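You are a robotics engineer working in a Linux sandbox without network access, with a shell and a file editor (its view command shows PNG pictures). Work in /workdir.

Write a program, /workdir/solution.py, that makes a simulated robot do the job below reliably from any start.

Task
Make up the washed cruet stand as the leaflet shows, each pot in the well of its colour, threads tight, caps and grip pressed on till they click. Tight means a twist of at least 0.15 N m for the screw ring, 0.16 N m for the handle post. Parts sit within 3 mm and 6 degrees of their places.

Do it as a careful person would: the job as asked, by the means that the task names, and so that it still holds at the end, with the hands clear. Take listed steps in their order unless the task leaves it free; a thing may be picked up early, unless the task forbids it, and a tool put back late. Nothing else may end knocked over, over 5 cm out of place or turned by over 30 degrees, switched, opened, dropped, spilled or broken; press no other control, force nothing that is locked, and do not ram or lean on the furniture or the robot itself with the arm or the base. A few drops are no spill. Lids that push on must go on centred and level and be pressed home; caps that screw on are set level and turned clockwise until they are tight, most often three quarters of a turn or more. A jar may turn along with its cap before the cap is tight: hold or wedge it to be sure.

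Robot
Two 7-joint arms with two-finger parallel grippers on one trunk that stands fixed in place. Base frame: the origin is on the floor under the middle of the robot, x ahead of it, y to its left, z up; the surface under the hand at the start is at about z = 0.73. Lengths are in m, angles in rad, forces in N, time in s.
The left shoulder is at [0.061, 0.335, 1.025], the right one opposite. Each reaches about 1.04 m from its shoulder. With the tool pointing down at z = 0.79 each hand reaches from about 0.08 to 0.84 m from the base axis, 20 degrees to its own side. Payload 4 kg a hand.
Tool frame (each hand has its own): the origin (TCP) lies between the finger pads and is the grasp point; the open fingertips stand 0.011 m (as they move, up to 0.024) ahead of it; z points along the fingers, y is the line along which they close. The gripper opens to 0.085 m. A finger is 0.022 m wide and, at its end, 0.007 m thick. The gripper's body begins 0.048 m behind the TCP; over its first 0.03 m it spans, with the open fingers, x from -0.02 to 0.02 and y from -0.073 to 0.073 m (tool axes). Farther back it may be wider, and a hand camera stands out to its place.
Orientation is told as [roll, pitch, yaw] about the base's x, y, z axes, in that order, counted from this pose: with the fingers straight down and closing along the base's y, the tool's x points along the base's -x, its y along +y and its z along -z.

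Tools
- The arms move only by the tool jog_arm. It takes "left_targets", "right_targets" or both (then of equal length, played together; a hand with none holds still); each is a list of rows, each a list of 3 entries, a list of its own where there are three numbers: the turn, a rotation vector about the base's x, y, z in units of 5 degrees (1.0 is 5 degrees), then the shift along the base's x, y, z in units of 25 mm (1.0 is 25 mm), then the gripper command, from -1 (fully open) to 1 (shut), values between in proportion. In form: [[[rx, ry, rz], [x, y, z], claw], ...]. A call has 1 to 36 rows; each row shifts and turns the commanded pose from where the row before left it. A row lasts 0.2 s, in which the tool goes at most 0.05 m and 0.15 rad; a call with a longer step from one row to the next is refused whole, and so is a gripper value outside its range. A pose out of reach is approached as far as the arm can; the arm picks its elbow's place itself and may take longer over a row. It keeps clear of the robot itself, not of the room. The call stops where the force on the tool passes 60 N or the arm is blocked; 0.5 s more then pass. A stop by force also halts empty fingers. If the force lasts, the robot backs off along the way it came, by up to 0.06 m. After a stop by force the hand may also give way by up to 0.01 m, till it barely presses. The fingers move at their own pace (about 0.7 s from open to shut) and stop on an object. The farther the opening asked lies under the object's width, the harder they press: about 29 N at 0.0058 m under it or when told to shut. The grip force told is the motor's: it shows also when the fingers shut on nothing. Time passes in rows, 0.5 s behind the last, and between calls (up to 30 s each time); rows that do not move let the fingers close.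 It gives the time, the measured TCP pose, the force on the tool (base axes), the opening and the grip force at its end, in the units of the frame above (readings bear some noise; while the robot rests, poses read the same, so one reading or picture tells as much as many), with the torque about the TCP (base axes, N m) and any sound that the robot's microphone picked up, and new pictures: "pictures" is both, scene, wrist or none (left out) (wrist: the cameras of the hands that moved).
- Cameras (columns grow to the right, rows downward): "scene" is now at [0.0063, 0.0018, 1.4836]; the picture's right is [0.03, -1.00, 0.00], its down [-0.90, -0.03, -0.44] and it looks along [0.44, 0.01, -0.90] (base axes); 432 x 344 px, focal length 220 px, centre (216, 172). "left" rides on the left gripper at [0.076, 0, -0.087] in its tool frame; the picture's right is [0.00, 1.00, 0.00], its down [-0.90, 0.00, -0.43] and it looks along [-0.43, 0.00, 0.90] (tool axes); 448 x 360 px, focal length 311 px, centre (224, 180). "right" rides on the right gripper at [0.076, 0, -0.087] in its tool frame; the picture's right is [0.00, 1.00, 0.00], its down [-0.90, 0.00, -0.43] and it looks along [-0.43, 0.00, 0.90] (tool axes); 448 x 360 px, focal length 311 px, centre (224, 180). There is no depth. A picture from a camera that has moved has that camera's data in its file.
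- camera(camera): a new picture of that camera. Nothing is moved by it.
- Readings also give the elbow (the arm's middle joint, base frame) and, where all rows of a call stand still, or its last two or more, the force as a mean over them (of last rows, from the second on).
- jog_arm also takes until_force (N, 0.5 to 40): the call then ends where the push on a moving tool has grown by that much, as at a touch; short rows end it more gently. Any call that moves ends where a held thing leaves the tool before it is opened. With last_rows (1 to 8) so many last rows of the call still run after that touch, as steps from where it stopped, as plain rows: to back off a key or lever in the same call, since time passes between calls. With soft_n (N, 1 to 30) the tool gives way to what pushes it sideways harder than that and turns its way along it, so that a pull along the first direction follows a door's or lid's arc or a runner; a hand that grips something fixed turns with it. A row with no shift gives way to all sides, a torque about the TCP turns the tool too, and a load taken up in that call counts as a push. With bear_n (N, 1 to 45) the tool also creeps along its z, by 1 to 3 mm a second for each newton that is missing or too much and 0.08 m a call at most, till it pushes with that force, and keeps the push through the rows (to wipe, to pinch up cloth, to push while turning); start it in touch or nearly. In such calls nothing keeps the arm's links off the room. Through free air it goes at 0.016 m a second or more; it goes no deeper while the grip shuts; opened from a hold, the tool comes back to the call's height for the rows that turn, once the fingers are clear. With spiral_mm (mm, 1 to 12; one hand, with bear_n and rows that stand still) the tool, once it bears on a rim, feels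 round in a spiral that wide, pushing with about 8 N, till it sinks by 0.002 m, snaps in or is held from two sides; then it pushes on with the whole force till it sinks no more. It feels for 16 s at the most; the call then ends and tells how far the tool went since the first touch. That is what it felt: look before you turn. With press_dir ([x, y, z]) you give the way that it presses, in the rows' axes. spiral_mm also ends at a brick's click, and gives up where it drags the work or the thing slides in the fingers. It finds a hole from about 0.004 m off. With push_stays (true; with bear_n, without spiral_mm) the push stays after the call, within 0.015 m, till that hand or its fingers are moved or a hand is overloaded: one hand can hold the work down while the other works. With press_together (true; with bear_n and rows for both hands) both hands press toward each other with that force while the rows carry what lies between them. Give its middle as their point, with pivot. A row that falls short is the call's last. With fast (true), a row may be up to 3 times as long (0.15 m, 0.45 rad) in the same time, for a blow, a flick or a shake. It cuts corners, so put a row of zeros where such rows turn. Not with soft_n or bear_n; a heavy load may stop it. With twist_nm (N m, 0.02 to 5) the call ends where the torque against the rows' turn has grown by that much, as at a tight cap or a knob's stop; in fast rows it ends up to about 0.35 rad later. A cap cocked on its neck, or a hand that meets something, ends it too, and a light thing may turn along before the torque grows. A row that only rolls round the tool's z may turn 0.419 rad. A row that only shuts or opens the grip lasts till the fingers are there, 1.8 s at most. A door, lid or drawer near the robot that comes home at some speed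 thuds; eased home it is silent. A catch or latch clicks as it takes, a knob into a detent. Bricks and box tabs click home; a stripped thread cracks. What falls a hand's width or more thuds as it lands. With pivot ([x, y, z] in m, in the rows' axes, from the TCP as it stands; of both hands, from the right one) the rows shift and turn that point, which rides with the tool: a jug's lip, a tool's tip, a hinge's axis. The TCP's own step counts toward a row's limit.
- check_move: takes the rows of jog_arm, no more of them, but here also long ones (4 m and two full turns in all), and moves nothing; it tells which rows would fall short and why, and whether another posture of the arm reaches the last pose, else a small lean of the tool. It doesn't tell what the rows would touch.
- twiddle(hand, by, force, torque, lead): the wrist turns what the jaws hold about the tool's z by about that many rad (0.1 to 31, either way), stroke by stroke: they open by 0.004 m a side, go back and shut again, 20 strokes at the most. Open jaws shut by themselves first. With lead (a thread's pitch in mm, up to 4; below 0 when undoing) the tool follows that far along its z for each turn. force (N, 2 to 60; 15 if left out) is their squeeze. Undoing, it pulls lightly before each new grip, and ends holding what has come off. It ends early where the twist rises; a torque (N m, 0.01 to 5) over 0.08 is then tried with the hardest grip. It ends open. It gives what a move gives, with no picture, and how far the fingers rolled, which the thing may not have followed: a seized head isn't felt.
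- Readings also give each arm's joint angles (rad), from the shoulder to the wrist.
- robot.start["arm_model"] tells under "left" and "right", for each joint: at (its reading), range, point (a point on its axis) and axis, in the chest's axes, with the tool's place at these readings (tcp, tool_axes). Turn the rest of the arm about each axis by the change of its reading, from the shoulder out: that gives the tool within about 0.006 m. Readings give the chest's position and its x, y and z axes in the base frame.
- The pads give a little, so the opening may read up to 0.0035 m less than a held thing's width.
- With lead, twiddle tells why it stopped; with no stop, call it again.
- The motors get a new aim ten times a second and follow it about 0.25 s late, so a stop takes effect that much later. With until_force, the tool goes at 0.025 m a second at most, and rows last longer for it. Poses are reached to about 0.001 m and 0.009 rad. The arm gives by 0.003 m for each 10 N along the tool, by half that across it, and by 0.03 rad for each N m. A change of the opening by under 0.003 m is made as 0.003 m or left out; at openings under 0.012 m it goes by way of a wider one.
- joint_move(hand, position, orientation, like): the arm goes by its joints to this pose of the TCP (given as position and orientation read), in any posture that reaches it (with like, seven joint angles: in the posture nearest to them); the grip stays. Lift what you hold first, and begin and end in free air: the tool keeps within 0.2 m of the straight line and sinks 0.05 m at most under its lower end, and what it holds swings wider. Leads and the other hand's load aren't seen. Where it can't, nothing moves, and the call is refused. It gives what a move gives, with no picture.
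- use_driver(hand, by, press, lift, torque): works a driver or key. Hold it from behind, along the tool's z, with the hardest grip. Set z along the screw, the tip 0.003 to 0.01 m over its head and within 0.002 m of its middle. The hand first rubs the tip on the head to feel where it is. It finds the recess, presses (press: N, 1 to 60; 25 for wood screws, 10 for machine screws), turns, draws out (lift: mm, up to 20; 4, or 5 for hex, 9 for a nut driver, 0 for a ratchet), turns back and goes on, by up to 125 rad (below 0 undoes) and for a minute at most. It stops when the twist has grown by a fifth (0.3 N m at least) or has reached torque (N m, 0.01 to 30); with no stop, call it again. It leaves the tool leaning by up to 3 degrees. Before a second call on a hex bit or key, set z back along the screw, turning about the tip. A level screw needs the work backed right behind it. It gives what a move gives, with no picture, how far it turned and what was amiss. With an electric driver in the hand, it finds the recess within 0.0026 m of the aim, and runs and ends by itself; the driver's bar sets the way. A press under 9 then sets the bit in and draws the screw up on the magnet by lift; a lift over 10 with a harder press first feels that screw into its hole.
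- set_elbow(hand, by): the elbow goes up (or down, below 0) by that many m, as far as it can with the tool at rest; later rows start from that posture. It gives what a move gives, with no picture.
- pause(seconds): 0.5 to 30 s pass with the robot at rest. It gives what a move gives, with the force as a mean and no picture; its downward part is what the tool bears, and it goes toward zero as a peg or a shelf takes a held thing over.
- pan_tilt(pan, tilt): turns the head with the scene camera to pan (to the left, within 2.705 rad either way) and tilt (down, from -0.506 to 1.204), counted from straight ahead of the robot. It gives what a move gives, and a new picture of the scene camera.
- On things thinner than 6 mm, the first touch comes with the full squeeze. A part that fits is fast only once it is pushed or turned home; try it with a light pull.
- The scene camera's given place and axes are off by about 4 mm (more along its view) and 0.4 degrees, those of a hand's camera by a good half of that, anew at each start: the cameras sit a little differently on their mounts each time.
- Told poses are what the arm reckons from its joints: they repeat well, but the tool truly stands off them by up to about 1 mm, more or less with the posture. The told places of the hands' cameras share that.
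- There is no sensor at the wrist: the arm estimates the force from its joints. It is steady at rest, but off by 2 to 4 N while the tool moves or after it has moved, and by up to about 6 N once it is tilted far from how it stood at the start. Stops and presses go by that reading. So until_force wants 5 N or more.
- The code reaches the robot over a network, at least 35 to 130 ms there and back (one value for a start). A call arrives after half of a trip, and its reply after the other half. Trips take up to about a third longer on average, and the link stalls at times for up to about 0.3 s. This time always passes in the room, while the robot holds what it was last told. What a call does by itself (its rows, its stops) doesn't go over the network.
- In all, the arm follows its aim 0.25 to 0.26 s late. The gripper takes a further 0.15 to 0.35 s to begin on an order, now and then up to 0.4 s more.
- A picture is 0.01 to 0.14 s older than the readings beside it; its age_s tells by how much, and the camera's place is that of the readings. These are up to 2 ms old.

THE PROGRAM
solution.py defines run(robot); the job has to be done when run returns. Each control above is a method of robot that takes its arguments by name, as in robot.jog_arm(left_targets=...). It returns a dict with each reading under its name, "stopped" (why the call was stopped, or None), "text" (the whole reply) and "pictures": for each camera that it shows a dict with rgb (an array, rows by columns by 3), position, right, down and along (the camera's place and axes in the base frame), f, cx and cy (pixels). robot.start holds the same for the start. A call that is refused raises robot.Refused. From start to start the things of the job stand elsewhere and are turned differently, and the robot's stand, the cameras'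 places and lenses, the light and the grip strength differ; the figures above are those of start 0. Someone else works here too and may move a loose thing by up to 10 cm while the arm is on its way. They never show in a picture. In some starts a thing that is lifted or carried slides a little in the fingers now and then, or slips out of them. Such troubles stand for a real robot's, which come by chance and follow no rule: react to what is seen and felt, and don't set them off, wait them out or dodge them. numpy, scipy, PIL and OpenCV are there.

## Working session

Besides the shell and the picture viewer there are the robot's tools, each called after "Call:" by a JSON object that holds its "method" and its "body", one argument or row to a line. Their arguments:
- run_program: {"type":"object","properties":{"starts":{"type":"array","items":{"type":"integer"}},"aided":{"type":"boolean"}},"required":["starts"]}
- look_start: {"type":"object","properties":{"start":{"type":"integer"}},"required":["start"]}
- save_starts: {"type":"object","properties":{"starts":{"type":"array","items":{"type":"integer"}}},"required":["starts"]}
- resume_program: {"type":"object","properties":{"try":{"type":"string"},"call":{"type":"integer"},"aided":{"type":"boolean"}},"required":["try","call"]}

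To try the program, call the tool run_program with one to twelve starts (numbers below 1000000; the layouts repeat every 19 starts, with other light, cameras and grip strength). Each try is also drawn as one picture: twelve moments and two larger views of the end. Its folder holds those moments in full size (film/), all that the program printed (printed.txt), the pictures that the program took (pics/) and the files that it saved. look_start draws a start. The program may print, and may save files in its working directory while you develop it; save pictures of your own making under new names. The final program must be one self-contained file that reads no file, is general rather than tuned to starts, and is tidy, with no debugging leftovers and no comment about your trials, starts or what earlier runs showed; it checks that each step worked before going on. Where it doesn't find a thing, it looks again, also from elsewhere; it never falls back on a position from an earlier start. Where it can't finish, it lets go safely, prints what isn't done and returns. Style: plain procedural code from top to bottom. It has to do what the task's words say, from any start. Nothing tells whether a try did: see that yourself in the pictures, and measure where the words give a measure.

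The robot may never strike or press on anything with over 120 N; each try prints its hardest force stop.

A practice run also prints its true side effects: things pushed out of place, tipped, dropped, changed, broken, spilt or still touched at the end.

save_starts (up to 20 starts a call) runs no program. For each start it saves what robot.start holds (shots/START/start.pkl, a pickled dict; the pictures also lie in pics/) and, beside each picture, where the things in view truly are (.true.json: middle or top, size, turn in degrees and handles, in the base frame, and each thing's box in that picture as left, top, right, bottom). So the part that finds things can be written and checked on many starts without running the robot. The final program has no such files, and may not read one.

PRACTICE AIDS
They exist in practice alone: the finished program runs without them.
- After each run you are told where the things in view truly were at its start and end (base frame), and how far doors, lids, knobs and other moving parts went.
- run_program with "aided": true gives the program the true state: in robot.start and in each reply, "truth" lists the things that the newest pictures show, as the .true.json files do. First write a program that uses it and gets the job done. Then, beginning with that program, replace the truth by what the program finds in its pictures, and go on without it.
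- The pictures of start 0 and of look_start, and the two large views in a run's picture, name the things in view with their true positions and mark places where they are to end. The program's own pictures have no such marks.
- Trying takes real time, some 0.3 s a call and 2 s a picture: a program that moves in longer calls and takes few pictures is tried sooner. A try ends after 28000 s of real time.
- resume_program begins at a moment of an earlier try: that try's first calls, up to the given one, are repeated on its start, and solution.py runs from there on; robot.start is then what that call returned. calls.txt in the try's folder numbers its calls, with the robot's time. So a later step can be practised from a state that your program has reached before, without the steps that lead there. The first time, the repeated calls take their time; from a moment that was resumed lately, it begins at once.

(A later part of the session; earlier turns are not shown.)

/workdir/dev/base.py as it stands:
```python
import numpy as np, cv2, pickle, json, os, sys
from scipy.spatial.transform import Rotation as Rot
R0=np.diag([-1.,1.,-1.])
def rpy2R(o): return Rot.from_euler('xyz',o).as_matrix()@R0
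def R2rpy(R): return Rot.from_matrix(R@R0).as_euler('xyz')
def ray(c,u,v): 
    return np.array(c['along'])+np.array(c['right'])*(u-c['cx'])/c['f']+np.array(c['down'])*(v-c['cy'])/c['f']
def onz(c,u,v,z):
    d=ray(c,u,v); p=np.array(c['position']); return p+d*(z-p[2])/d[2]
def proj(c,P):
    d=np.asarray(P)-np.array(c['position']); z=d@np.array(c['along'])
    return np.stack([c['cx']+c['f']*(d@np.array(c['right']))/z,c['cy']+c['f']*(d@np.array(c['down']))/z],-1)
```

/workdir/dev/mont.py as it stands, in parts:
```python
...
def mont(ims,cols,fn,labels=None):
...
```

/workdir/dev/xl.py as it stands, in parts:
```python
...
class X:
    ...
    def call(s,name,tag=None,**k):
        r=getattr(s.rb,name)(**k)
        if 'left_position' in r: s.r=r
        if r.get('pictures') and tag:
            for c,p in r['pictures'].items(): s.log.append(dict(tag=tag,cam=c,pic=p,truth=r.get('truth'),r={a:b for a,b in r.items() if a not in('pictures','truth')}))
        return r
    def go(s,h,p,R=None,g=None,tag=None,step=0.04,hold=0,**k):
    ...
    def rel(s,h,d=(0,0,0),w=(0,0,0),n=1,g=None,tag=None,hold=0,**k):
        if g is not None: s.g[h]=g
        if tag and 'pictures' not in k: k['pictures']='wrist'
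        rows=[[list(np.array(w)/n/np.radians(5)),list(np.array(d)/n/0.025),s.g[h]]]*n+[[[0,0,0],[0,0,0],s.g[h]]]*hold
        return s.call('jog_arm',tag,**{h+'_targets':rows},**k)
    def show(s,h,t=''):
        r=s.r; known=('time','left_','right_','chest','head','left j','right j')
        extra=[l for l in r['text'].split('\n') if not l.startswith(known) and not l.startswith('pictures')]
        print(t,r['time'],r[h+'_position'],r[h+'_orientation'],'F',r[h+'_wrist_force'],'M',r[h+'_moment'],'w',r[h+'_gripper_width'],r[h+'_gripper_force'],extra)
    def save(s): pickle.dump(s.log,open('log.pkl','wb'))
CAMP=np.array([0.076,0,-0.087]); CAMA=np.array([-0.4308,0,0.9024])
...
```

Call:
{"method": "run_program", "body": {
  "starts": [12,13,14,15,16,17,18],
  "aided": true
}}

```text
start 12: the program ran to its end; ended at 25 s after 9 calls; force stops 0; side effects: none; picture: runs/006_start12/film.png
truly, at the start (base frame, m): cruet tray middle [0.47, -0.01, 0.755], turned -90.0 degrees; brown cruet middle [0.603, -0.009, 0.783], turned 113.0 degrees; green cruet middle [0.407, 0.284, 0.783], turned -88.0 degrees; pourer middle [0.544, 0.194, 0.754], turned -16.0 degrees; white shaker middle [0.377, -0.323, 0.771], turned 34.0 degrees; sifter middle [0.323, -0.389, 0.745], turned 149.0 degrees; blue shaker middle [0.608, -0.16, 0.771], turned -37.0 degrees; sifter middle [0.498, -0.214, 0.745], turned -112.0 degrees; red chilli pot middle [0.552, 0.438, 0.76], turned -25.0 degrees; steel liner middle [0.408, 0.463, 0.761], turned 146.0 degrees; red lid middle [0.32, 0.376, 0.752], turned -113.0 degrees; yellow toothpick pot middle [0.584, -0.397, 0.768], turned -73.0 degrees; dust cap middle [0.486, 0.289, 0.757], turned 179.0 degrees; dust cap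 middle [0.299, -0.038, 0.757], turned 158.0 degrees; screw ring middle [0.458, -0.442, 0.748], turned 159.0 degrees; screw ring middle [0.614, -0.274, 0.748], turned -95.0 degrees
truly, at the end (base frame, m): cruet tray middle [0.47, -0.01, 0.755], turned -90.0 degrees; brown cruet middle [0.603, -0.009, 0.783], turned 113.0 degrees; green cruet middle [0.407, 0.284, 0.783], turned -88.0 degrees; pourer middle [0.544, 0.194, 0.754], turned -16.0 degrees; white shaker middle [0.377, -0.323, 0.771], turned 34.0 degrees; blue shaker middle [0.608, -0.16, 0.771], turned -37.0 degrees; sifter middle [0.498, -0.214, 0.745], turned -112.0 degrees; red chilli pot middle [0.552, 0.438, 0.76], turned -25.0 degrees; steel liner middle [0.408, 0.463, 0.761], turned 146.0 degrees; yellow toothpick pot middle [0.584, -0.397, 0.768], turned -73.0 degrees; dust cap middle [0.486, 0.289, 0.757], turned 179.0 degrees; screw ring middle [0.458, -0.442, 0.748], turned 159.0 degrees; screw ring middle [0.614, -0.274, 0.748], turned -95.0 degrees; handle post middle [0.4, -0.38, 0.811], turned -90.0 degrees; beige prep board middle [0.45, -0.01, 0.734], turned -90.0 degrees; cruet leaflet middle [0.791, -0.017, 0.863], turned -84.0 degrees

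start 13: the program ran to its end; ended at 27 s after 9 calls; force stops 0; side effects: none; picture: runs/006_start13/film.png
truly, at the start (base frame, m): cruet tray middle [0.443, -0.038, 0.755], turned 93.0 degrees; brown cruet middle [0.532, 0.169, 0.783], turned -14.0 degrees; green cruet middle [0.387, 0.457, 0.753], turned 5.0 degrees; pourer middle [0.272, 0.0, 0.754], turned 124.0 degrees; white shaker middle [0.557, -0.466, 0.771], turned 62.0 degrees; sifter middle [0.284, -0.152, 0.745], turned -155.0 degrees; blue shaker middle [0.424, -0.51, 0.771], turned 1.0 degrees; sifter middle [0.276, -0.455, 0.745], turned 97.0 degrees; red chilli pot middle [0.481, 0.274, 0.76], turned 9.0 degrees; steel liner middle [0.347, 0.326, 0.764], turned 104.0 degrees; red lid middle [0.333, 0.237, 0.752], turned 69.0 degrees; yellow toothpick pot middle [0.443, -0.275, 0.768], turned 19.0 degrees; dust cap middle [0.251, 0.154, 0.757], turned 36.0 degrees; dust cap middle [0.241, 0.243, 0.757], turned 89.0 degrees; screw ring middle [0.585, -0.391, 0.745], turned 178.0 degrees; screw ring middle [0.465, -0.407, 0.748], turned -170.0 degrees
truly, at the end (base frame, m): cruet tray middle [0.443, -0.038, 0.755], turned 93.0 degrees; brown cruet middle [0.532, 0.169, 0.783], turned -14.0 degrees; green cruet middle [0.387, 0.457, 0.753], turned 5.0 degrees; white shaker middle [0.557, -0.466, 0.771], turned 62.0 degrees; red chilli pot middle [0.481, 0.274, 0.76], turned 9.0 degrees; steel liner middle [0.347, 0.326, 0.764], turned 104.0 degrees; red lid middle [0.333, 0.237, 0.752], turned 69.0 degrees; yellow toothpick pot middle [0.443, -0.275, 0.768], turned 19.0 degrees; screw ring middle [0.585, -0.391, 0.745], turned 178.0 degrees; screw ring middle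 [0.465, -0.407, 0.748], turned -170.0 degrees; handle post middle [0.35, -0.43, 0.811], turned -90.0 degrees; beige prep board middle [0.4, -0.06, 0.734], turned -90.0 degrees; cruet leaflet middle [0.733, -0.011, 0.863], turned -98.0 degrees

start 14: the program ran to its end; ended at 22 s after 9 calls; force stops 0; side effects: none; picture: runs/006_start14/film.png
truly, at the start (base frame, m): cruet tray middle [0.556, -0.138, 0.755], turned -77.0 degrees; brown cruet middle [0.739, 0.475, 0.753], turned 0.0 degrees; pourer middle [0.46, 0.307, 0.754], turned -73.0 degrees; green cruet middle [0.589, 0.298, 0.783], turned 26.0 degrees; pourer middle [0.782, 0.184, 0.741], turned -148.0 degrees; white shaker middle [0.659, -0.488, 0.771], turned 166.0 degrees; sifter middle [0.398, -0.005, 0.745], turned 2.0 degrees; blue shaker middle [0.702, -0.373, 0.771], turned -172.0 degrees; sifter middle [0.718, -0.239, 0.745], turned -24.0 degrees; red chilli pot middle [0.579, 0.137, 0.76], turned 130.0 degrees; steel liner middle [0.436, 0.23, 0.764], turned -166.0 degrees; red lid middle [0.662, 0.196, 0.752], turned 81.0 degrees; yellow toothpick pot middle [0.603, -0.373, 0.768], turned -26.0 degrees; dust cap middle [0.401, 0.109, 0.757], turned 13.0 degrees; dust cap middle [0.464, 0.131, 0.757], turned 140.0 degrees; screw ring middle [0.396, -0.066, 0.748], turned -66.0 degrees
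truly, at the end (base frame, m): cruet tray middle [0.556, -0.138, 0.755], turned -77.0 degrees; brown cruet middle [0.739, 0.475, 0.753], turned 0.0 degrees; green cruet middle [0.589, 0.298, 0.783], turned 26.0 degrees; pourer middle [0.782, 0.184, 0.741], turned -148.0 degrees; blue shaker middle [0.702, -0.373, 0.771], turned -172.0 degrees; sifter middle [0.718, -0.239, 0.745], turned -24.0 degrees; red chilli pot middle [0.579, 0.137, 0.76], turned 130.0 degrees; red lid middle [0.662, 0.196, 0.752], turned 81.0 degrees; yellow toothpick pot middle [0.603, -0.373, 0.768], turned -26.0 degrees; beige prep board middle [0.55, -0.06, 0.734], turned -90.0 degrees; cruet leaflet middle [0.888, -0.116, 0.863], turned -83.0 degrees

start 15: the program ran to its end; ended at 23 s after 9 calls; force stops 0; side effects: none; picture: runs/006_start15/film.png
truly, at the start (base frame, m): cruet tray middle [0.42, 0.19, 0.755], turned -90.0 degrees; brown cruet middle [0.534, 0.4, 0.783], turned -94.0 degrees; pourer middle [0.233, 0.534, 0.754], turned -173.0 degrees; green cruet middle [0.503, 0.529, 0.783], turned 84.0 degrees; white shaker middle [0.437, -0.092, 0.771], turned 73.0 degrees; sifter middle [0.282, 0.084, 0.745], turned 74.0 degrees; blue shaker middle [0.353, -0.064, 0.771], turned -46.0 degrees; sifter middle [0.27, -0.179, 0.745], turned -31.0 degrees; red chilli pot middle [0.549, 0.248, 0.76], turned -130.0 degrees; steel liner middle [0.37, 0.623, 0.764], turned 6.0 degrees; red lid middle [0.424, 0.412, 0.752], turned -173.0 degrees; yellow toothpick pot middle [0.536, 0.126, 0.768], turned -68.0 degrees; dust cap middle [0.57, 0.569, 0.757], turned 171.0 degrees; dust cap middle [0.352, 0.495, 0.757], turned -176.0 degrees; screw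 ring middle [0.41, -0.243, 0.748], turned 39.0 degrees; screw ring middle [0.487, -0.24, 0.748], turned -38.0 degrees
truly, at the end (base frame, m): cruet tray middle [0.42, 0.19, 0.755], turned -90.0 degrees; brown cruet middle [0.534, 0.4, 0.783], turned -94.0 degrees; green cruet middle [0.503, 0.529, 0.783], turned 84.0 degrees; white shaker middle [0.437, -0.092, 0.771], turned 73.0 degrees; blue shaker middle [0.353, -0.064, 0.771], turned -46.0 degrees; red chilli pot middle [0.549, 0.248, 0.76], turned -130.0 degrees; steel liner middle [0.37, 0.623, 0.764], turned 6.0 degrees; red lid middle [0.424, 0.412, 0.752], turned -173.0 degrees; yellow toothpick pot middle [0.536, 0.126, 0.768], turned -68.0 degrees; dust cap middle [0.57, 0.569, 0.757], turned 171.0 degrees; dust cap middle [0.352, 0.495, 0.757], turned -176.0 degrees; yellow cap middle [0.584, -0.104, 0.743], turned -3.0 degrees; beige prep board middle [0.4, 0.19, 0.734], turned -90.0 degrees; cruet leaflet middle [0.715, 0.166, 0.863], turned -87.0 degrees

start 16: the program ran to its end; ended at 21 s after 9 calls; force stops 0; side effects: none; picture: runs/006_start16/film.png
truly, at the start (base frame, m): cruet tray middle [0.57, 0.14, 0.755], turned -90.0 degrees; brown cruet middle [0.698, 0.188, 0.783], turned 50.0 degrees; green cruet middle [0.533, 0.506, 0.783], turned 174.0 degrees; pourer middle [0.377, 0.335, 0.754], turned 169.0 degrees; white shaker middle [0.689, 0.05, 0.771], turned 165.0 degrees; sifter middle [0.554, -0.263, 0.745], turned 37.0 degrees; blue shaker middle [0.394, -0.192, 0.771], turned 115.0 degrees; sifter middle [0.486, -0.292, 0.745], turned -54.0 degrees; red chilli pot middle [0.57, 0.418, 0.76], turned -150.0 degrees; steel liner middle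 [0.412, 0.245, 0.764], turned -85.0 degrees; red lid middle [0.488, 0.59, 0.752], turned 3.0 degrees; yellow toothpick pot middle [0.713, -0.021, 0.768], turned 33.0 degrees; dust cap middle [0.381, 0.549, 0.757], turned 51.0 degrees; dust cap middle [0.543, 0.584, 0.757], turned 176.0 degrees; screw ring middle [0.641, -0.258, 0.748], turned 13.0 degrees; screw ring middle [0.547, -0.324, 0.747], turned -180.0 degrees
truly, at the end (base frame, m): cruet tray middle [0.57, 0.14, 0.755], turned -90.0 degrees; brown cruet middle [0.698, 0.188, 0.783], turned 50.0 degrees; pourer middle [0.626, 0.56, 0.754], turned 155.0 degrees; green cruet middle [0.533, 0.506, 0.783], turned 174.0 degrees; white shaker middle [0.689, 0.05, 0.771], turned 165.0 degrees; red chilli pot middle [0.57, 0.418, 0.76], turned -150.0 degrees; red lid middle [0.488, 0.59, 0.752], turned 3.0 degrees; yellow toothpick pot middle [0.713, -0.021, 0.768], turned 33.0 degrees; dust cap middle [0.543, 0.584, 0.757], turned 176.0 degrees; screw ring middle [0.641, -0.258, 0.748], turned 13.0 degrees; beige prep board middle [0.55, 0.14, 0.734], turned -90.0 degrees; cruet leaflet middle [0.859, 0.242, 0.863], turned -90.0 degrees

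start 17: the program ran to its end; ended at 22 s after 9 calls; force stops 0; side effects: none; picture: runs/006_start17/film.png
truly, at the start (base frame, m): cruet tray middle [0.47, 0.04, 0.755], turned -90.0 degrees; brown cruet middle [0.6, 0.235, 0.783], turned 151.0 degrees; green cruet middle [0.587, 0.356, 0.783], turned 34.0 degrees; pourer middle [0.38, 0.316, 0.754], turned 130.0 degrees; white shaker middle [0.563, -0.272, 0.771], turned 73.0 degrees; sifter middle [0.623, -0.313, 0.745], turned 44.0 degrees; blue shaker middle [0.678, -0.209, 0.75], turned -87.0 degrees; sifter middle [0.339, -0.074, 0.745], turned -128.0 degrees; red chilli pot middle [0.385, 0.496, 0.76], turned 152.0 degrees; steel liner middle [0.611, 0.513, 0.761], turned 41.0 degrees; red lid middle [0.378, 0.411, 0.752], turned 77.0 degrees; yellow toothpick pot middle [0.356, -0.404, 0.768], turned -81.0 degrees; dust cap middle [0.602, 0.073, 0.757], turned -143.0 degrees; dust cap middle [0.615, 0.158, 0.757], turned -151.0 degrees; screw ring middle [0.294, 0.068, 0.748], turned -13.0 degrees; screw ring middle [0.466, -0.265, 0.748], turned 153.0 degrees
truly, at the end (base frame, m): cruet tray middle [0.47, 0.04, 0.755], turned -90.0 degrees; brown cruet middle [0.6, 0.235, 0.783], turned 151.0 degrees; pourer middle [0.514, 0.487, 0.754], turned 172.0 degrees; green cruet middle [0.587, 0.356, 0.783], turned 34.0 degrees; pourer middle [0.38, 0.316, 0.754], turned 130.0 degrees; white shaker middle [0.563, -0.272, 0.771], turned 73.0 degrees; sifter middle [0.623, -0.313, 0.745], turned 44.0 degrees; blue shaker middle [0.678, -0.209, 0.75], turned -87.0 degrees; red chilli pot middle [0.385, 0.496, 0.76], turned 152.0 degrees; steel liner middle [0.611, 0.513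, 0.761], turned 41.0 degrees; red lid middle [0.378, 0.411, 0.752], turned 77.0 degrees; dust cap middle [0.602, 0.073, 0.757], turned -143.0 degrees; dust cap middle [0.615, 0.158, 0.757], turned -151.0 degrees; screw ring middle [0.466, -0.265, 0.748], turned 153.0 degrees; yellow cap middle [0.535, -0.398, 0.745], turned -103.0 degrees; handle post middle [0.4, -0.33, 0.811], turned -90.0 degrees

start 18: the program ran to its end; ended at 25 s after 9 calls; force stops 0; side effects: none; picture: runs/006_start18/film.png
truly, at the start (base frame, m): cruet tray middle [0.42, -0.06, 0.755], turned -90.0 degrees; brown cruet middle [0.547, 0.142, 0.783], turned 37.0 degrees; green cruet middle [0.565, 0.236, 0.783], turned 35.0 degrees; white shaker middle [0.379, -0.507, 0.771], turned 111.0 degrees; sifter middle [0.232, -0.214, 0.745], turned 4.0 degrees; blue shaker middle [0.481, -0.312, 0.771], turned -169.0 degrees; sifter middle [0.263, -0.146, 0.745], turned 51.0 degrees; red chilli pot middle [0.459, 0.134, 0.76], turned -67.0 degrees; steel liner middle [0.237, 0.221, 0.764], turned 141.0 degrees; red lid middle [0.265, 0.064, 0.752], turned -14.0 degrees; yellow toothpick pot middle [0.44, -0.256, 0.768], turned -173.0 degrees; dust cap middle [0.238, 0.438, 0.747], turned 7.0 degrees; dust cap middle [0.246, 0.309, 0.757], turned 140.0 degrees; screw ring middle [0.299, -0.043, 0.748], turned 126.0 degrees; screw ring middle [0.583, -0.329, 0.746], turned 117.0 degrees; yellow cap middle [0.488, -0.512, 0.745], turned -178.0 degrees
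truly, at the end (base frame, m): cruet tray middle [0.42, -0.06, 0.755], turned -90.0 degrees; brown cruet middle [0.547, 0.142, 0.783], turned 37.0 degrees; pourer middle [0.535, 0.432, 0.744], turned 26.0 degrees; green cruet middle [0.565, 0.236, 0.783], turned 35.0 degrees; pourer middle [0.403, 0.392, 0.754], turned -33.0 degrees; blue shaker middle [0.481, -0.312, 0.771], turned -169.0 degrees; red chilli pot middle [0.459, 0.134, 0.76], turned -67.0 degrees; yellow toothpick pot middle [0.44, -0.256, 0.768], turned -173.0 degrees; screw ring middle [0.583, -0.329, 0.746], turned 117.0 degrees; yellow cap middle [0.488, -0.512, 0.745], turned -178.0 degrees; handle post middle [0.35, -0.43, 0.811], turned -90.0 degrees; beige prep board middle [0.4, -0.06, 0.734], turned -90.0 degrees; cruet leaflet middle [0.738, -0.037, 0.863], turned -84.0 degrees
```

```bash
cd /workdir; cat > dev/data.py <<'E'
from base import *
import glob
def rundir(s): return glob.glob(f'/workdir/runs/00[56]_start{s}')[0]
def truth(s): return json.load(open(rundir(s)+'/truth.json'))
def log(s): return pickle.load(open(rundir(s)+'/log.pkl','rb'))
E
python3 -c "
import sys; sys.path.insert(0,'dev')
from data import *
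seen={}
for s in range(19):
    T=truth(s); o=[]
    for t in T:
        seen[t['name']]=t['size']
        if t['name'] in('beige prep board','cruet leaflet'): o.append((t['name'][-5:],t['centre'][:2],t['yaw']))
        if t['name'] in('handle post','wooden grip','yellow cap') and t['tilt']>0: o.append((t['name'],t['centre'],t['tilt']))
    print(s,len(T),o,[n for n in('handle post','wooden grip','yellow cap') if n not in [t['name'] for t in T]])
print(seen); print([t for t in T if 'leaf' in t['name']])
"; grep -h -v "\[\]$" runs/00[56]*/printed.txt runs/006*/out.txt | grep . | cut -c1-420 | head -8; cat runs/006_start15/out.txt | cut -c1-200
```

```text
0 21 [('board', [0.45, -0.01], -90.0), ('aflet', [0.787, 0.058], -98.0)] ['wooden grip']
1 22 [('board', [0.55, -0.01], -90.0), ('aflet', [0.879, 0.098], -97.0)] []
2 21 [('board', [0.45, -0.06], -90.0), ('aflet', [0.777, -0.05], -96.0)] ['wooden grip']
3 22 [('board', [0.45, -0.06], -90.0), ('aflet', [0.783, -0.124], -99.0)] []
4 22 [('yellow cap', [0.581, -0.151, 0.744], 22), ('board', [0.4, 0.14], -90.0), ('aflet', [0.734, 0.151], -87.0)] []
5 22 [('board', [0.55, 0.04], -90.0), ('aflet', [0.873, 0.067], -89.0)] []
6 21 [('board', [0.45, 0.04], -90.0), ('aflet', [0.779, 0.082], -86.0)] ['wooden grip']
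7 22 [('yellow cap', [0.464, -0.38, 0.743], 18), ('board', [0.4, 0.09], -90.0), ('aflet', [0.719, -0.005], -85.0)] []
8 22 [('board', [0.4, -0.01], -90.0), ('aflet', [0.718, -0.015], -87.0)] []
9 22 [('board', [0.4, 0.04], -90.0), ('aflet', [0.731, -0.033], -96.0)] []
10 21 [('board', [0.5, -0.01], -90.0), ('aflet', [0.809, -0.125], -84.0)] ['wooden grip']
11 22 [('board', [0.6, -0.01], -90.0), ('aflet', [0.924, -0.1], -85.0)] []
12 20 [('board', [0.45, -0.01], -90.0), ('aflet', [0.791, -0.017], -84.0)] ['wooden grip', 'yellow cap']
13 22 [('board', [0.4, -0.06], -90.0), ('aflet', [0.733, -0.011], -98.0)] []
14 21 [('board', [0.55, -0.06], -90.0), ('yellow cap', [0.553, -0.523, 0.745], 26), ('aflet', [0.888, -0.116], -83.0)] ['wooden grip']
15 21 [('yellow cap', [0.584, -0.104, 0.743], 18), ('board', [0.4, 0.19], -90.0), ('aflet', [0.715, 0.166], -87.0)] ['wooden grip']
16 22 [('board', [0.55, 0.14], -90.0), ('aflet', [0.859, 0.242], -90.0)] []
17 22 [('board', [0.45, 0.04], -90.0), ('aflet', [0.787, 0.094], -80.0)] []
18 21 [('board', [0.4, -0.06], -90.0), ('aflet', [0.738, -0.037], -84.0)] ['wooden grip']
{'cruet tray': [0.29, 0.16, 0.034], 'brown cruet': [0.048, 0.048, 0.09], 'pourer': [0.026, 0.026, 0.032], 'green cruet': [0.048, 0.048, 0.09], 'white shaker': [0.04, 0.04, 0.066], 'sifter': [0.031, 0.031, 0.015], 'blue shaker': [0.04, 0.04, 0.066], 'red chilli pot': [0.052, 0.052, 0.044], 'steel liner': [0.044, 0.044, 0.052], 'red lid': [0.048, 0.048, 0.028], 'yellow toothpick pot': [0.034, 0.034, 0.06], 'dust cap': [0.034, 0.034, 0.038], 'screw ring': [0.041, 0.041, 0.02], 'yellow cap': [0.037, 0.037, 0.015], 'handle post': [0.029, 0.029, 0.147], 'beige prep board': [0.92, 0.35, 0.008], 'cruet leaflet': [0.42, 0.193, 0.265], 'wooden grip': [0.034, 0.034, 0.037]}
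[{'name': 'cruet leaflet', 'centre': [0.738, -0.037, 0.863], 'size': [0.42, 0.193, 0.265], 'yaw': -84.0, 'tilt': 0, 'foot_top_z': [0.73, 0.995]}]
(np.float64(0.43799999999999994), np.float64(0.449)) 21.2 [0.4377, 0.28, 1.0148] [0.006, -0.145, 0.003] F [1.0, -0.5, 0.6] M [-0.02, 0.07, 0.17] w 0.0852 0.1 ['left hand out of reach, approached as far as the arm can: row 1 (row 1: joint 3, 7 at its end (1 is at the shoulder); short by 0.025 m and 0.017 rad)']
 21.2 [0.4383, -0.2344, 1.0152] [-0.005, -0.15, -0.003] F [-1.9, -0.2, 0.5] M [0.02, -0.27, 0.18] w 0.0852 0.1 ['left hand out of reach, approached as far as the arm can: row 1 (row 1: joint 3, 7 at its end (1 is at the shoulder); short by 0.025 m and 0.017 rad)']
.
.
(np.float64(0.498), np.float64(0.4195)) 23.4 [0.4989, 0.2742, 1.0151] [0.007, -0.147, 0.007] F [-0.8, -1.5, 0.0] M [0.04, -0.06, 0.12] w 0.0851 0.0 ['left hand out of reach, approached as far as the arm can: row 2 (row 2: joint 3, 7 at its end (1 is at the shoulder); short by 0.038 m and 0.017 rad)']
 23.4 [0.498, -0.2285, 1.0149] [0.0, -0.15, -0.002] F [-1.9, -0.9, 0.7] M [0.21, -0.18, -0.06] w 0.0851 0.0 ['left hand out of reach, approached as far as the arm can: row 2 (row 2: joint 3, 7 at its end (1 is at the shoulder); short by 0.038 m and 0.017 rad)']
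.
.
 3.8 [0.4001, 0.6202, 1.0795] [0.0, 0.0, 0.004] F [0.7, 0.4, 0.2] M [-0.03, 0.07, 0.08] w 0.0853 0.0 []
 3.8 [0.4012, -0.6186, 1.0801] [0.002, 0.0, 0.002] F [0.5, -1.7, 2.0] M [0.18, 0.07, 0.05] w 0.0853 0.1 []
(np.float64(0.18800000000000003), np.float64(0.64)) 12.1 [0.1873, 0.6402, 1.0148] [-0.004, -0.15, -0.003] F [0.1, 1.2, 0.3] M [-0.09, 0.09, -0.12] w 0.0853 0.1 []
 12.1 [0.1867, 0.0988, 1.0157] [0.0, -0.15, -0.005] F [-1.1, -1.5, 0.6] M [0.2, -0.05, 0.04] w 0.0853 0.0 []
(np.float64(0.18800000000000003), np.float64(0.46)) 14.5 [0.1875, 0.4601, 1.0151] [0.002, -0.151, -0.003] F [-0.5, 0.0, -0.6] M [0.24, 0.07, -0.01] w 0.0853 0.1 []
 14.5 [0.1874, -0.0797, 1.0147] [-0.003, -0.152, -0.003] F [-1.1, -0.2, 1.6] M [0.14, -0.07, 0.06] w 0.0853 0.1 []
(np.float64(0.18800000000000003), np.float64(0.28)) 15.6 [0.1879, 0.3657, 1.0142] [0.005, -0.15, -0.004] F [-0.1, -0.2, 0.6] M [0.26, 0.04, -0.17] w 0.0853 0.1 ["left hand out of reach, approached as 
 15.6 [0.1878, -0.1883, 1.0141] [0.002, -0.152, 0.007] F [1.3, 0.6, 1.2] M [-0.08, 0.39, 0.05] w 0.0853 0.0 ["left hand out of reach, approached as far as the arm can: row 3 (row 3: the arm would meet
(np.float64(0.388), np.float64(0.28)) 18.5 [0.3879, 0.28, 1.016] [0.0, -0.152, 0.005] F [-0.6, -0.8, 0.7] M [0.13, 0.06, 0.1] w 0.0853 0.0 []
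 18.5 [0.3883, -0.2592, 1.0155] [0.0, -0.149, -0.003] F [0.2, 0.5, 0.6] M [-0.12, 0.07, 0.03] w 0.0853 0.1 []
(np.float64(0.388), np.float64(0.46)) 20.8 [0.3888, 0.459, 1.015] [0.002, -0.15, -0.003] F [-0.6, 0.4, 0.1] M [0.06, -0.02, -0.09] w 0.0853 0.1 []
 20.8 [0.3882, -0.0816, 1.0156] [0.0, -0.15, -0.002] F [-0.7, -1.0, 1.7] M [0.16, 0.03, 0.0] w 0.0853 0.0 []
(np.float64(0.388), np.float64(0.64)) 23.2 [0.3873, 0.6408, 1.0146] [-0.005, -0.15, 0.004] F [0.6, -0.6, -0.3] M [0.21, 0.15, -0.03] w 0.0853 0.0 []
 23.2 [0.3885, 0.1012, 1.0145] [-0.002, -0.15, -0.003] F [0.7, -1.0, 1.6] M [0.07, 0.09, -0.04] w 0.0853 0.1 []
```

```bash
cd /workdir
python3 -c "
import sys; sys.path.insert(0,'dev')
from data import *; from mont import *
L=log(0)
ims=[l['pic']['rgb'][::-1,::-1] for l in L if l['tag']=='survey']
o=[6,8,10,0,2,4,7,9,11,1,3,5]
mont([ims[i] for i in (10,8,6,4,2,0,11,9,7,5,3,1)],3,'view/a.png')
"
```

```text
(no output)
```

View /workdir/view/a.png

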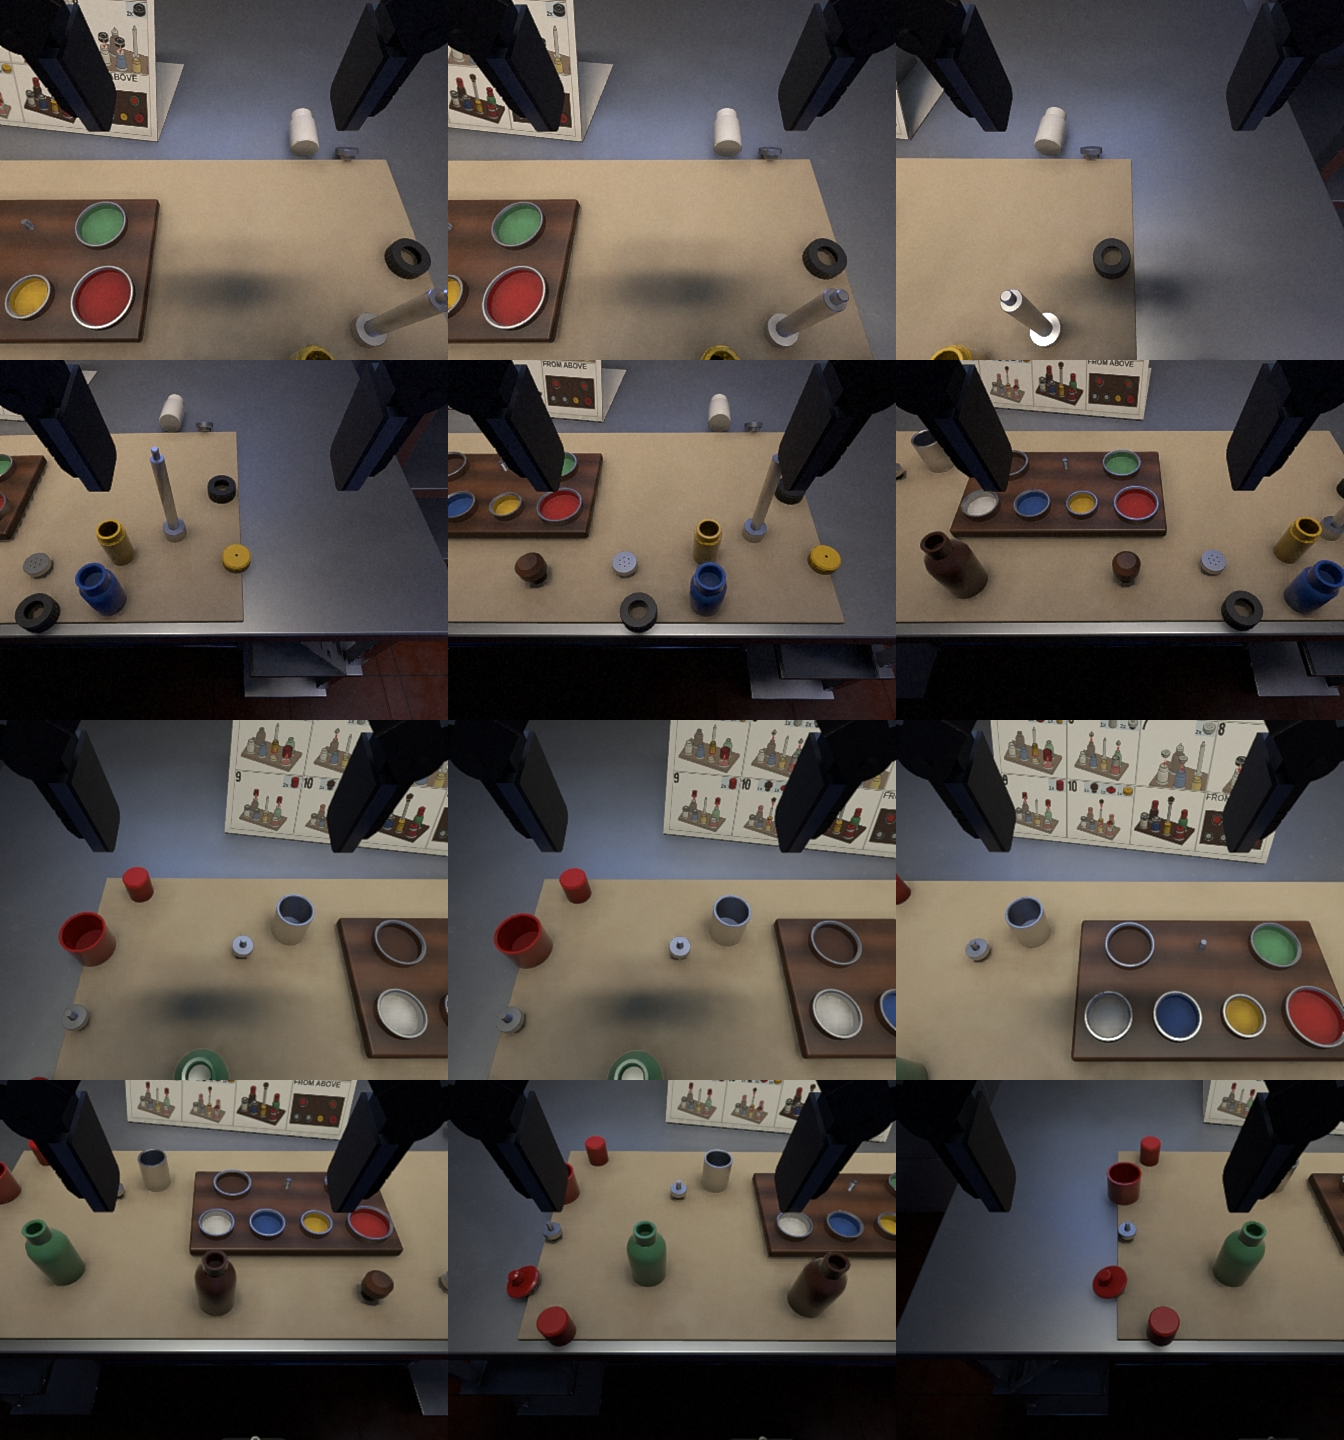

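```bash
cd /workdir; cat >> dev/xl.py <<'E'
def claw(w): return float(np.clip(1-2*w/0.085,-1,1))
def Rz(a): return Rot.from_rotvec([0,0,a]).as_matrix()
def Ry(a): return Rot.from_rotvec([0,a,0]).as_matrix()
def lookR(P,dist,R): return np.array(P)-dist*(R@CAMA)-R@CAMP
E
cat > solution.py <<'E'
import sys; sys.path.insert(0,'/workdir/dev')
from xl import *
from data import truth
def run(robot):
    sys.stdout=open('out.txt','w',buffering=1); x=X(robot)
    tr=robot.start['truth']; T={t['name']:t for t in truth(8)}
    side='left' if robot.start['pictures']['scene']['f']==214.6 else 'right'
    x.call('pan_tilt',None,pan=2.0,tilt=0.0)
    if side=='left': h,o,sg=('left','right',1); L=[('green cruet',0.060),('pourer',0.011),('red chilli pot',0.028),('steel liner',0.035),('red lid',0.014),('dust cap',0.022)]
    else: h,o,sg=('right','left',-1); L=[('handle post',0.11),('white shaker',0.035),('sifter',0.009),('yellow toothpick pot',0.035),('screw ring',0.008),('yellow cap',0.006),('wooden grip',0.016)]
    S=np.array([0.50,sg*0.06,1.0])
    RV=Ry(0)@Rz(sg*np.pi/2)@rpy2R([0,-1.13,0])
    x.go(h,[0.45,sg*0.3,1.05]); x.go(o,[0.45,-sg*0.35,1.05]); x.go(o,lookR(S,0.40,RV),RV); x.show(o,'viewer')
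    RH=rpy2R([0,0,sg*np.pi/2*-1])
    x.go(h,S-[0,0,0.07],RH); x.show(h,'holder')
    x.call('camera','grip_open',camera=o)
    for w in (0.05,0.03,0.0):
        x.rel(h,g=claw(w),tag='own%.2f'%w); x.show(h,w); x.call('camera','grip%.2f'%w,camera=o)
    x.go(h,S-[0,0,0.07],rpy2R([0,0,0]),g=-1); x.show(h); x.call('camera','grip_side',camera=o)
    for n,tip in L:
        t=T[n]; c=t['centre']; D=t['size'][0]
        z=0.738+tip+0.0235
        x.go(h,[c[0],c[1],1.0],rpy2R([0,0,0]),g=claw(D+0.016)); x.show(h,n)
        x.go(h,[c[0],c[1],z+0.03]); x.go(h,[c[0],c[1],z],step=0.015,tag='pre '+n); x.show(h)
        x.rel(h,g=1); x.show(h,'closed')
        x.go(h,[c[0],c[1],1.0],tag='held '+n); x.show(h)
        mid=t['size'][2]/2-tip-0.0235
        x.go(h,S-[0,0,mid],RH); x.show(h)
        x.go(o,lookR(S,0.16 if t['size'][2]<0.1 else 0.2,RV),RV,tag='side '+n); x.show(o,'viewer')
        x.go(h,S-[0,0,mid-0.065],RH); x.call('camera','under '+n,camera=o)
        x.go(h,[c[0],c[1],1.0],rpy2R([0,0,0])); x.go(h,[c[0],c[1],z+0.02]); x.go(h,[c[0],c[1],z-0.003],until_force=6); x.show(h,'down %.4f'%z)
        x.rel(h,g=claw(D+0.016)); x.go(h,[c[0],c[1],1.0])
    for w in (0.085,0.06,0.045,0.03,0.0):
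        P=np.array([0.36,sg*0.62,0.0]); x.go(h,P+[0,0,0.9 if w==0.085 else 0.77],g=claw(w)); x.go(h,P+[0,0,0.765]); x.go(h,P+[0,0,0.735],until_force=6,step=0.003); x.show(h,'touch %.3f'%w)
        x.rel(h,[0,0,0.01]); x.show(h)
    x.save()
E
```

```text
(no output)
```

Call:
{"method": "run_program", "body": {
  "starts": [8,27],
  "aided": true
}}

```text
start 8: the program ran to its end; ended at 190 s after 118 calls; force stops 0; side effects: none; picture: runs/007_start8/film.png
truly, at the start (base frame, m): cruet tray middle [0.42, -0.01, 0.755], turned -90.0 degrees; brown cruet middle [0.315, 0.272, 0.783], turned 72.0 degrees; pourer middle [0.522, 0.399, 0.754], turned -87.0 degrees; green cruet middle [0.559, 0.313, 0.783], turned 70.0 degrees; pourer middle [0.57, 0.413, 0.754], turned 76.0 degrees; white shaker middle [0.57, -0.344, 0.771], turned 82.0 degrees; sifter middle [0.55, -0.097, 0.745], turned -11.0 degrees; blue shaker middle [0.555, -0.469, 0.771], turned -163.0 degrees; sifter middle [0.324, -0.302, 0.745], turned -122.0 degrees; red chilli pot middle [0.446, 0.365, 0.76], turned -1.0 degrees; steel liner middle [0.407, 0.252, 0.764], turned 81.0 degrees; red lid middle [0.337, 0.187, 0.752], turned -112.0 degrees; yellow toothpick pot middle [0.368, -0.466, 0.768], turned -106.0 degrees; dust cap middle [0.392, 0.449, 0.757], turned -107.0 degrees; dust cap middle [0.353, 0.395, 0.757], turned 98.0 degrees; screw ring middle [0.55, -0.277, 0.748], turned -87.0 degrees
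truly, at the end (base frame, m): cruet tray middle [0.42, -0.01, 0.755], turned -90.0 degrees; brown cruet middle [0.315, 0.272, 0.783], turned 72.0 degrees; pourer middle [0.522, 0.399, 0.754], turned -87.0 degrees; green cruet middle [0.559, 0.313, 0.783], turned 70.0 degrees; red chilli pot middle [0.447, 0.364, 0.76], turned 0.0 degrees; steel liner middle [0.409, 0.251, 0.764], turned 81.0 degrees; red lid middle [0.338, 0.186, 0.752], turned -112.0 degrees; dust cap middle [0.392, 0.449, 0.757], turned -107.0 degrees; dust cap middle [0.353, 0.394, 0.757], turned 98.0 degrees; beige prep board middle [0.4, -0.01, 0.734], turned -90.0 degrees; cruet leaflet middle [0.718, -0.015, 0.863], turned -87.0 degrees

start 27: the program ran to its end; ended at 216 s after 132 calls; force stops 0; side effects: none; picture: runs/007_start27/film.png
truly, at the start (base frame, m): cruet tray middle [0.42, -0.01, 0.755], turned -90.0 degrees; brown cruet middle [0.315, 0.272, 0.783], turned 72.0 degrees; green cruet middle [0.559, 0.313, 0.783], turned 70.0 degrees; white shaker middle [0.57, -0.344, 0.771], turned 82.0 degrees; sifter middle [0.55, -0.097, 0.745], turned -11.0 degrees; blue shaker middle [0.555, -0.469, 0.771], turned -163.0 degrees; sifter middle [0.324, -0.302, 0.745], turned -122.0 degrees; red chilli pot middle [0.446, 0.365, 0.76], turned -1.0 degrees; steel liner middle [0.407, 0.252, 0.764], turned 81.0 degrees; red lid middle [0.337, 0.187, 0.752], turned -112.0 degrees; yellow toothpick pot middle [0.368, -0.466, 0.768], turned -106.0 degrees; dust cap middle [0.392, 0.449, 0.757], turned -107.0 degrees; dust cap middle [0.353, 0.395, 0.757], turned 98.0 degrees; screw ring middle [0.55, -0.277, 0.748], turned -87.0 degrees; screw ring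 middle [0.302, -0.116, 0.748], turned 175.0 degrees; yellow cap middle [0.277, -0.184, 0.745], turned -68.0 degrees
truly, at the end (base frame, m): white shaker middle [0.571, -0.344, 0.771], turned 83.0 degrees; blue shaker middle [0.555, -0.469, 0.771], turned -163.0 degrees; sifter middle [0.324, -0.302, 0.745], turned -122.0 degrees; yellow toothpick pot middle [0.369, -0.466, 0.768], turned -107.0 degrees; screw ring middle [0.55, -0.277, 0.748], turned -87.0 degrees; handle post middle [0.35, -0.38, 0.811], turned -90.0 degrees; wooden grip middle [0.493, -0.437, 0.756], turned 84.0 degrees; beige prep board middle [0.4, -0.01, 0.734], turned -90.0 degrees; cruet leaflet middle [0.718, -0.015, 0.863], turned -87.0 degrees
```

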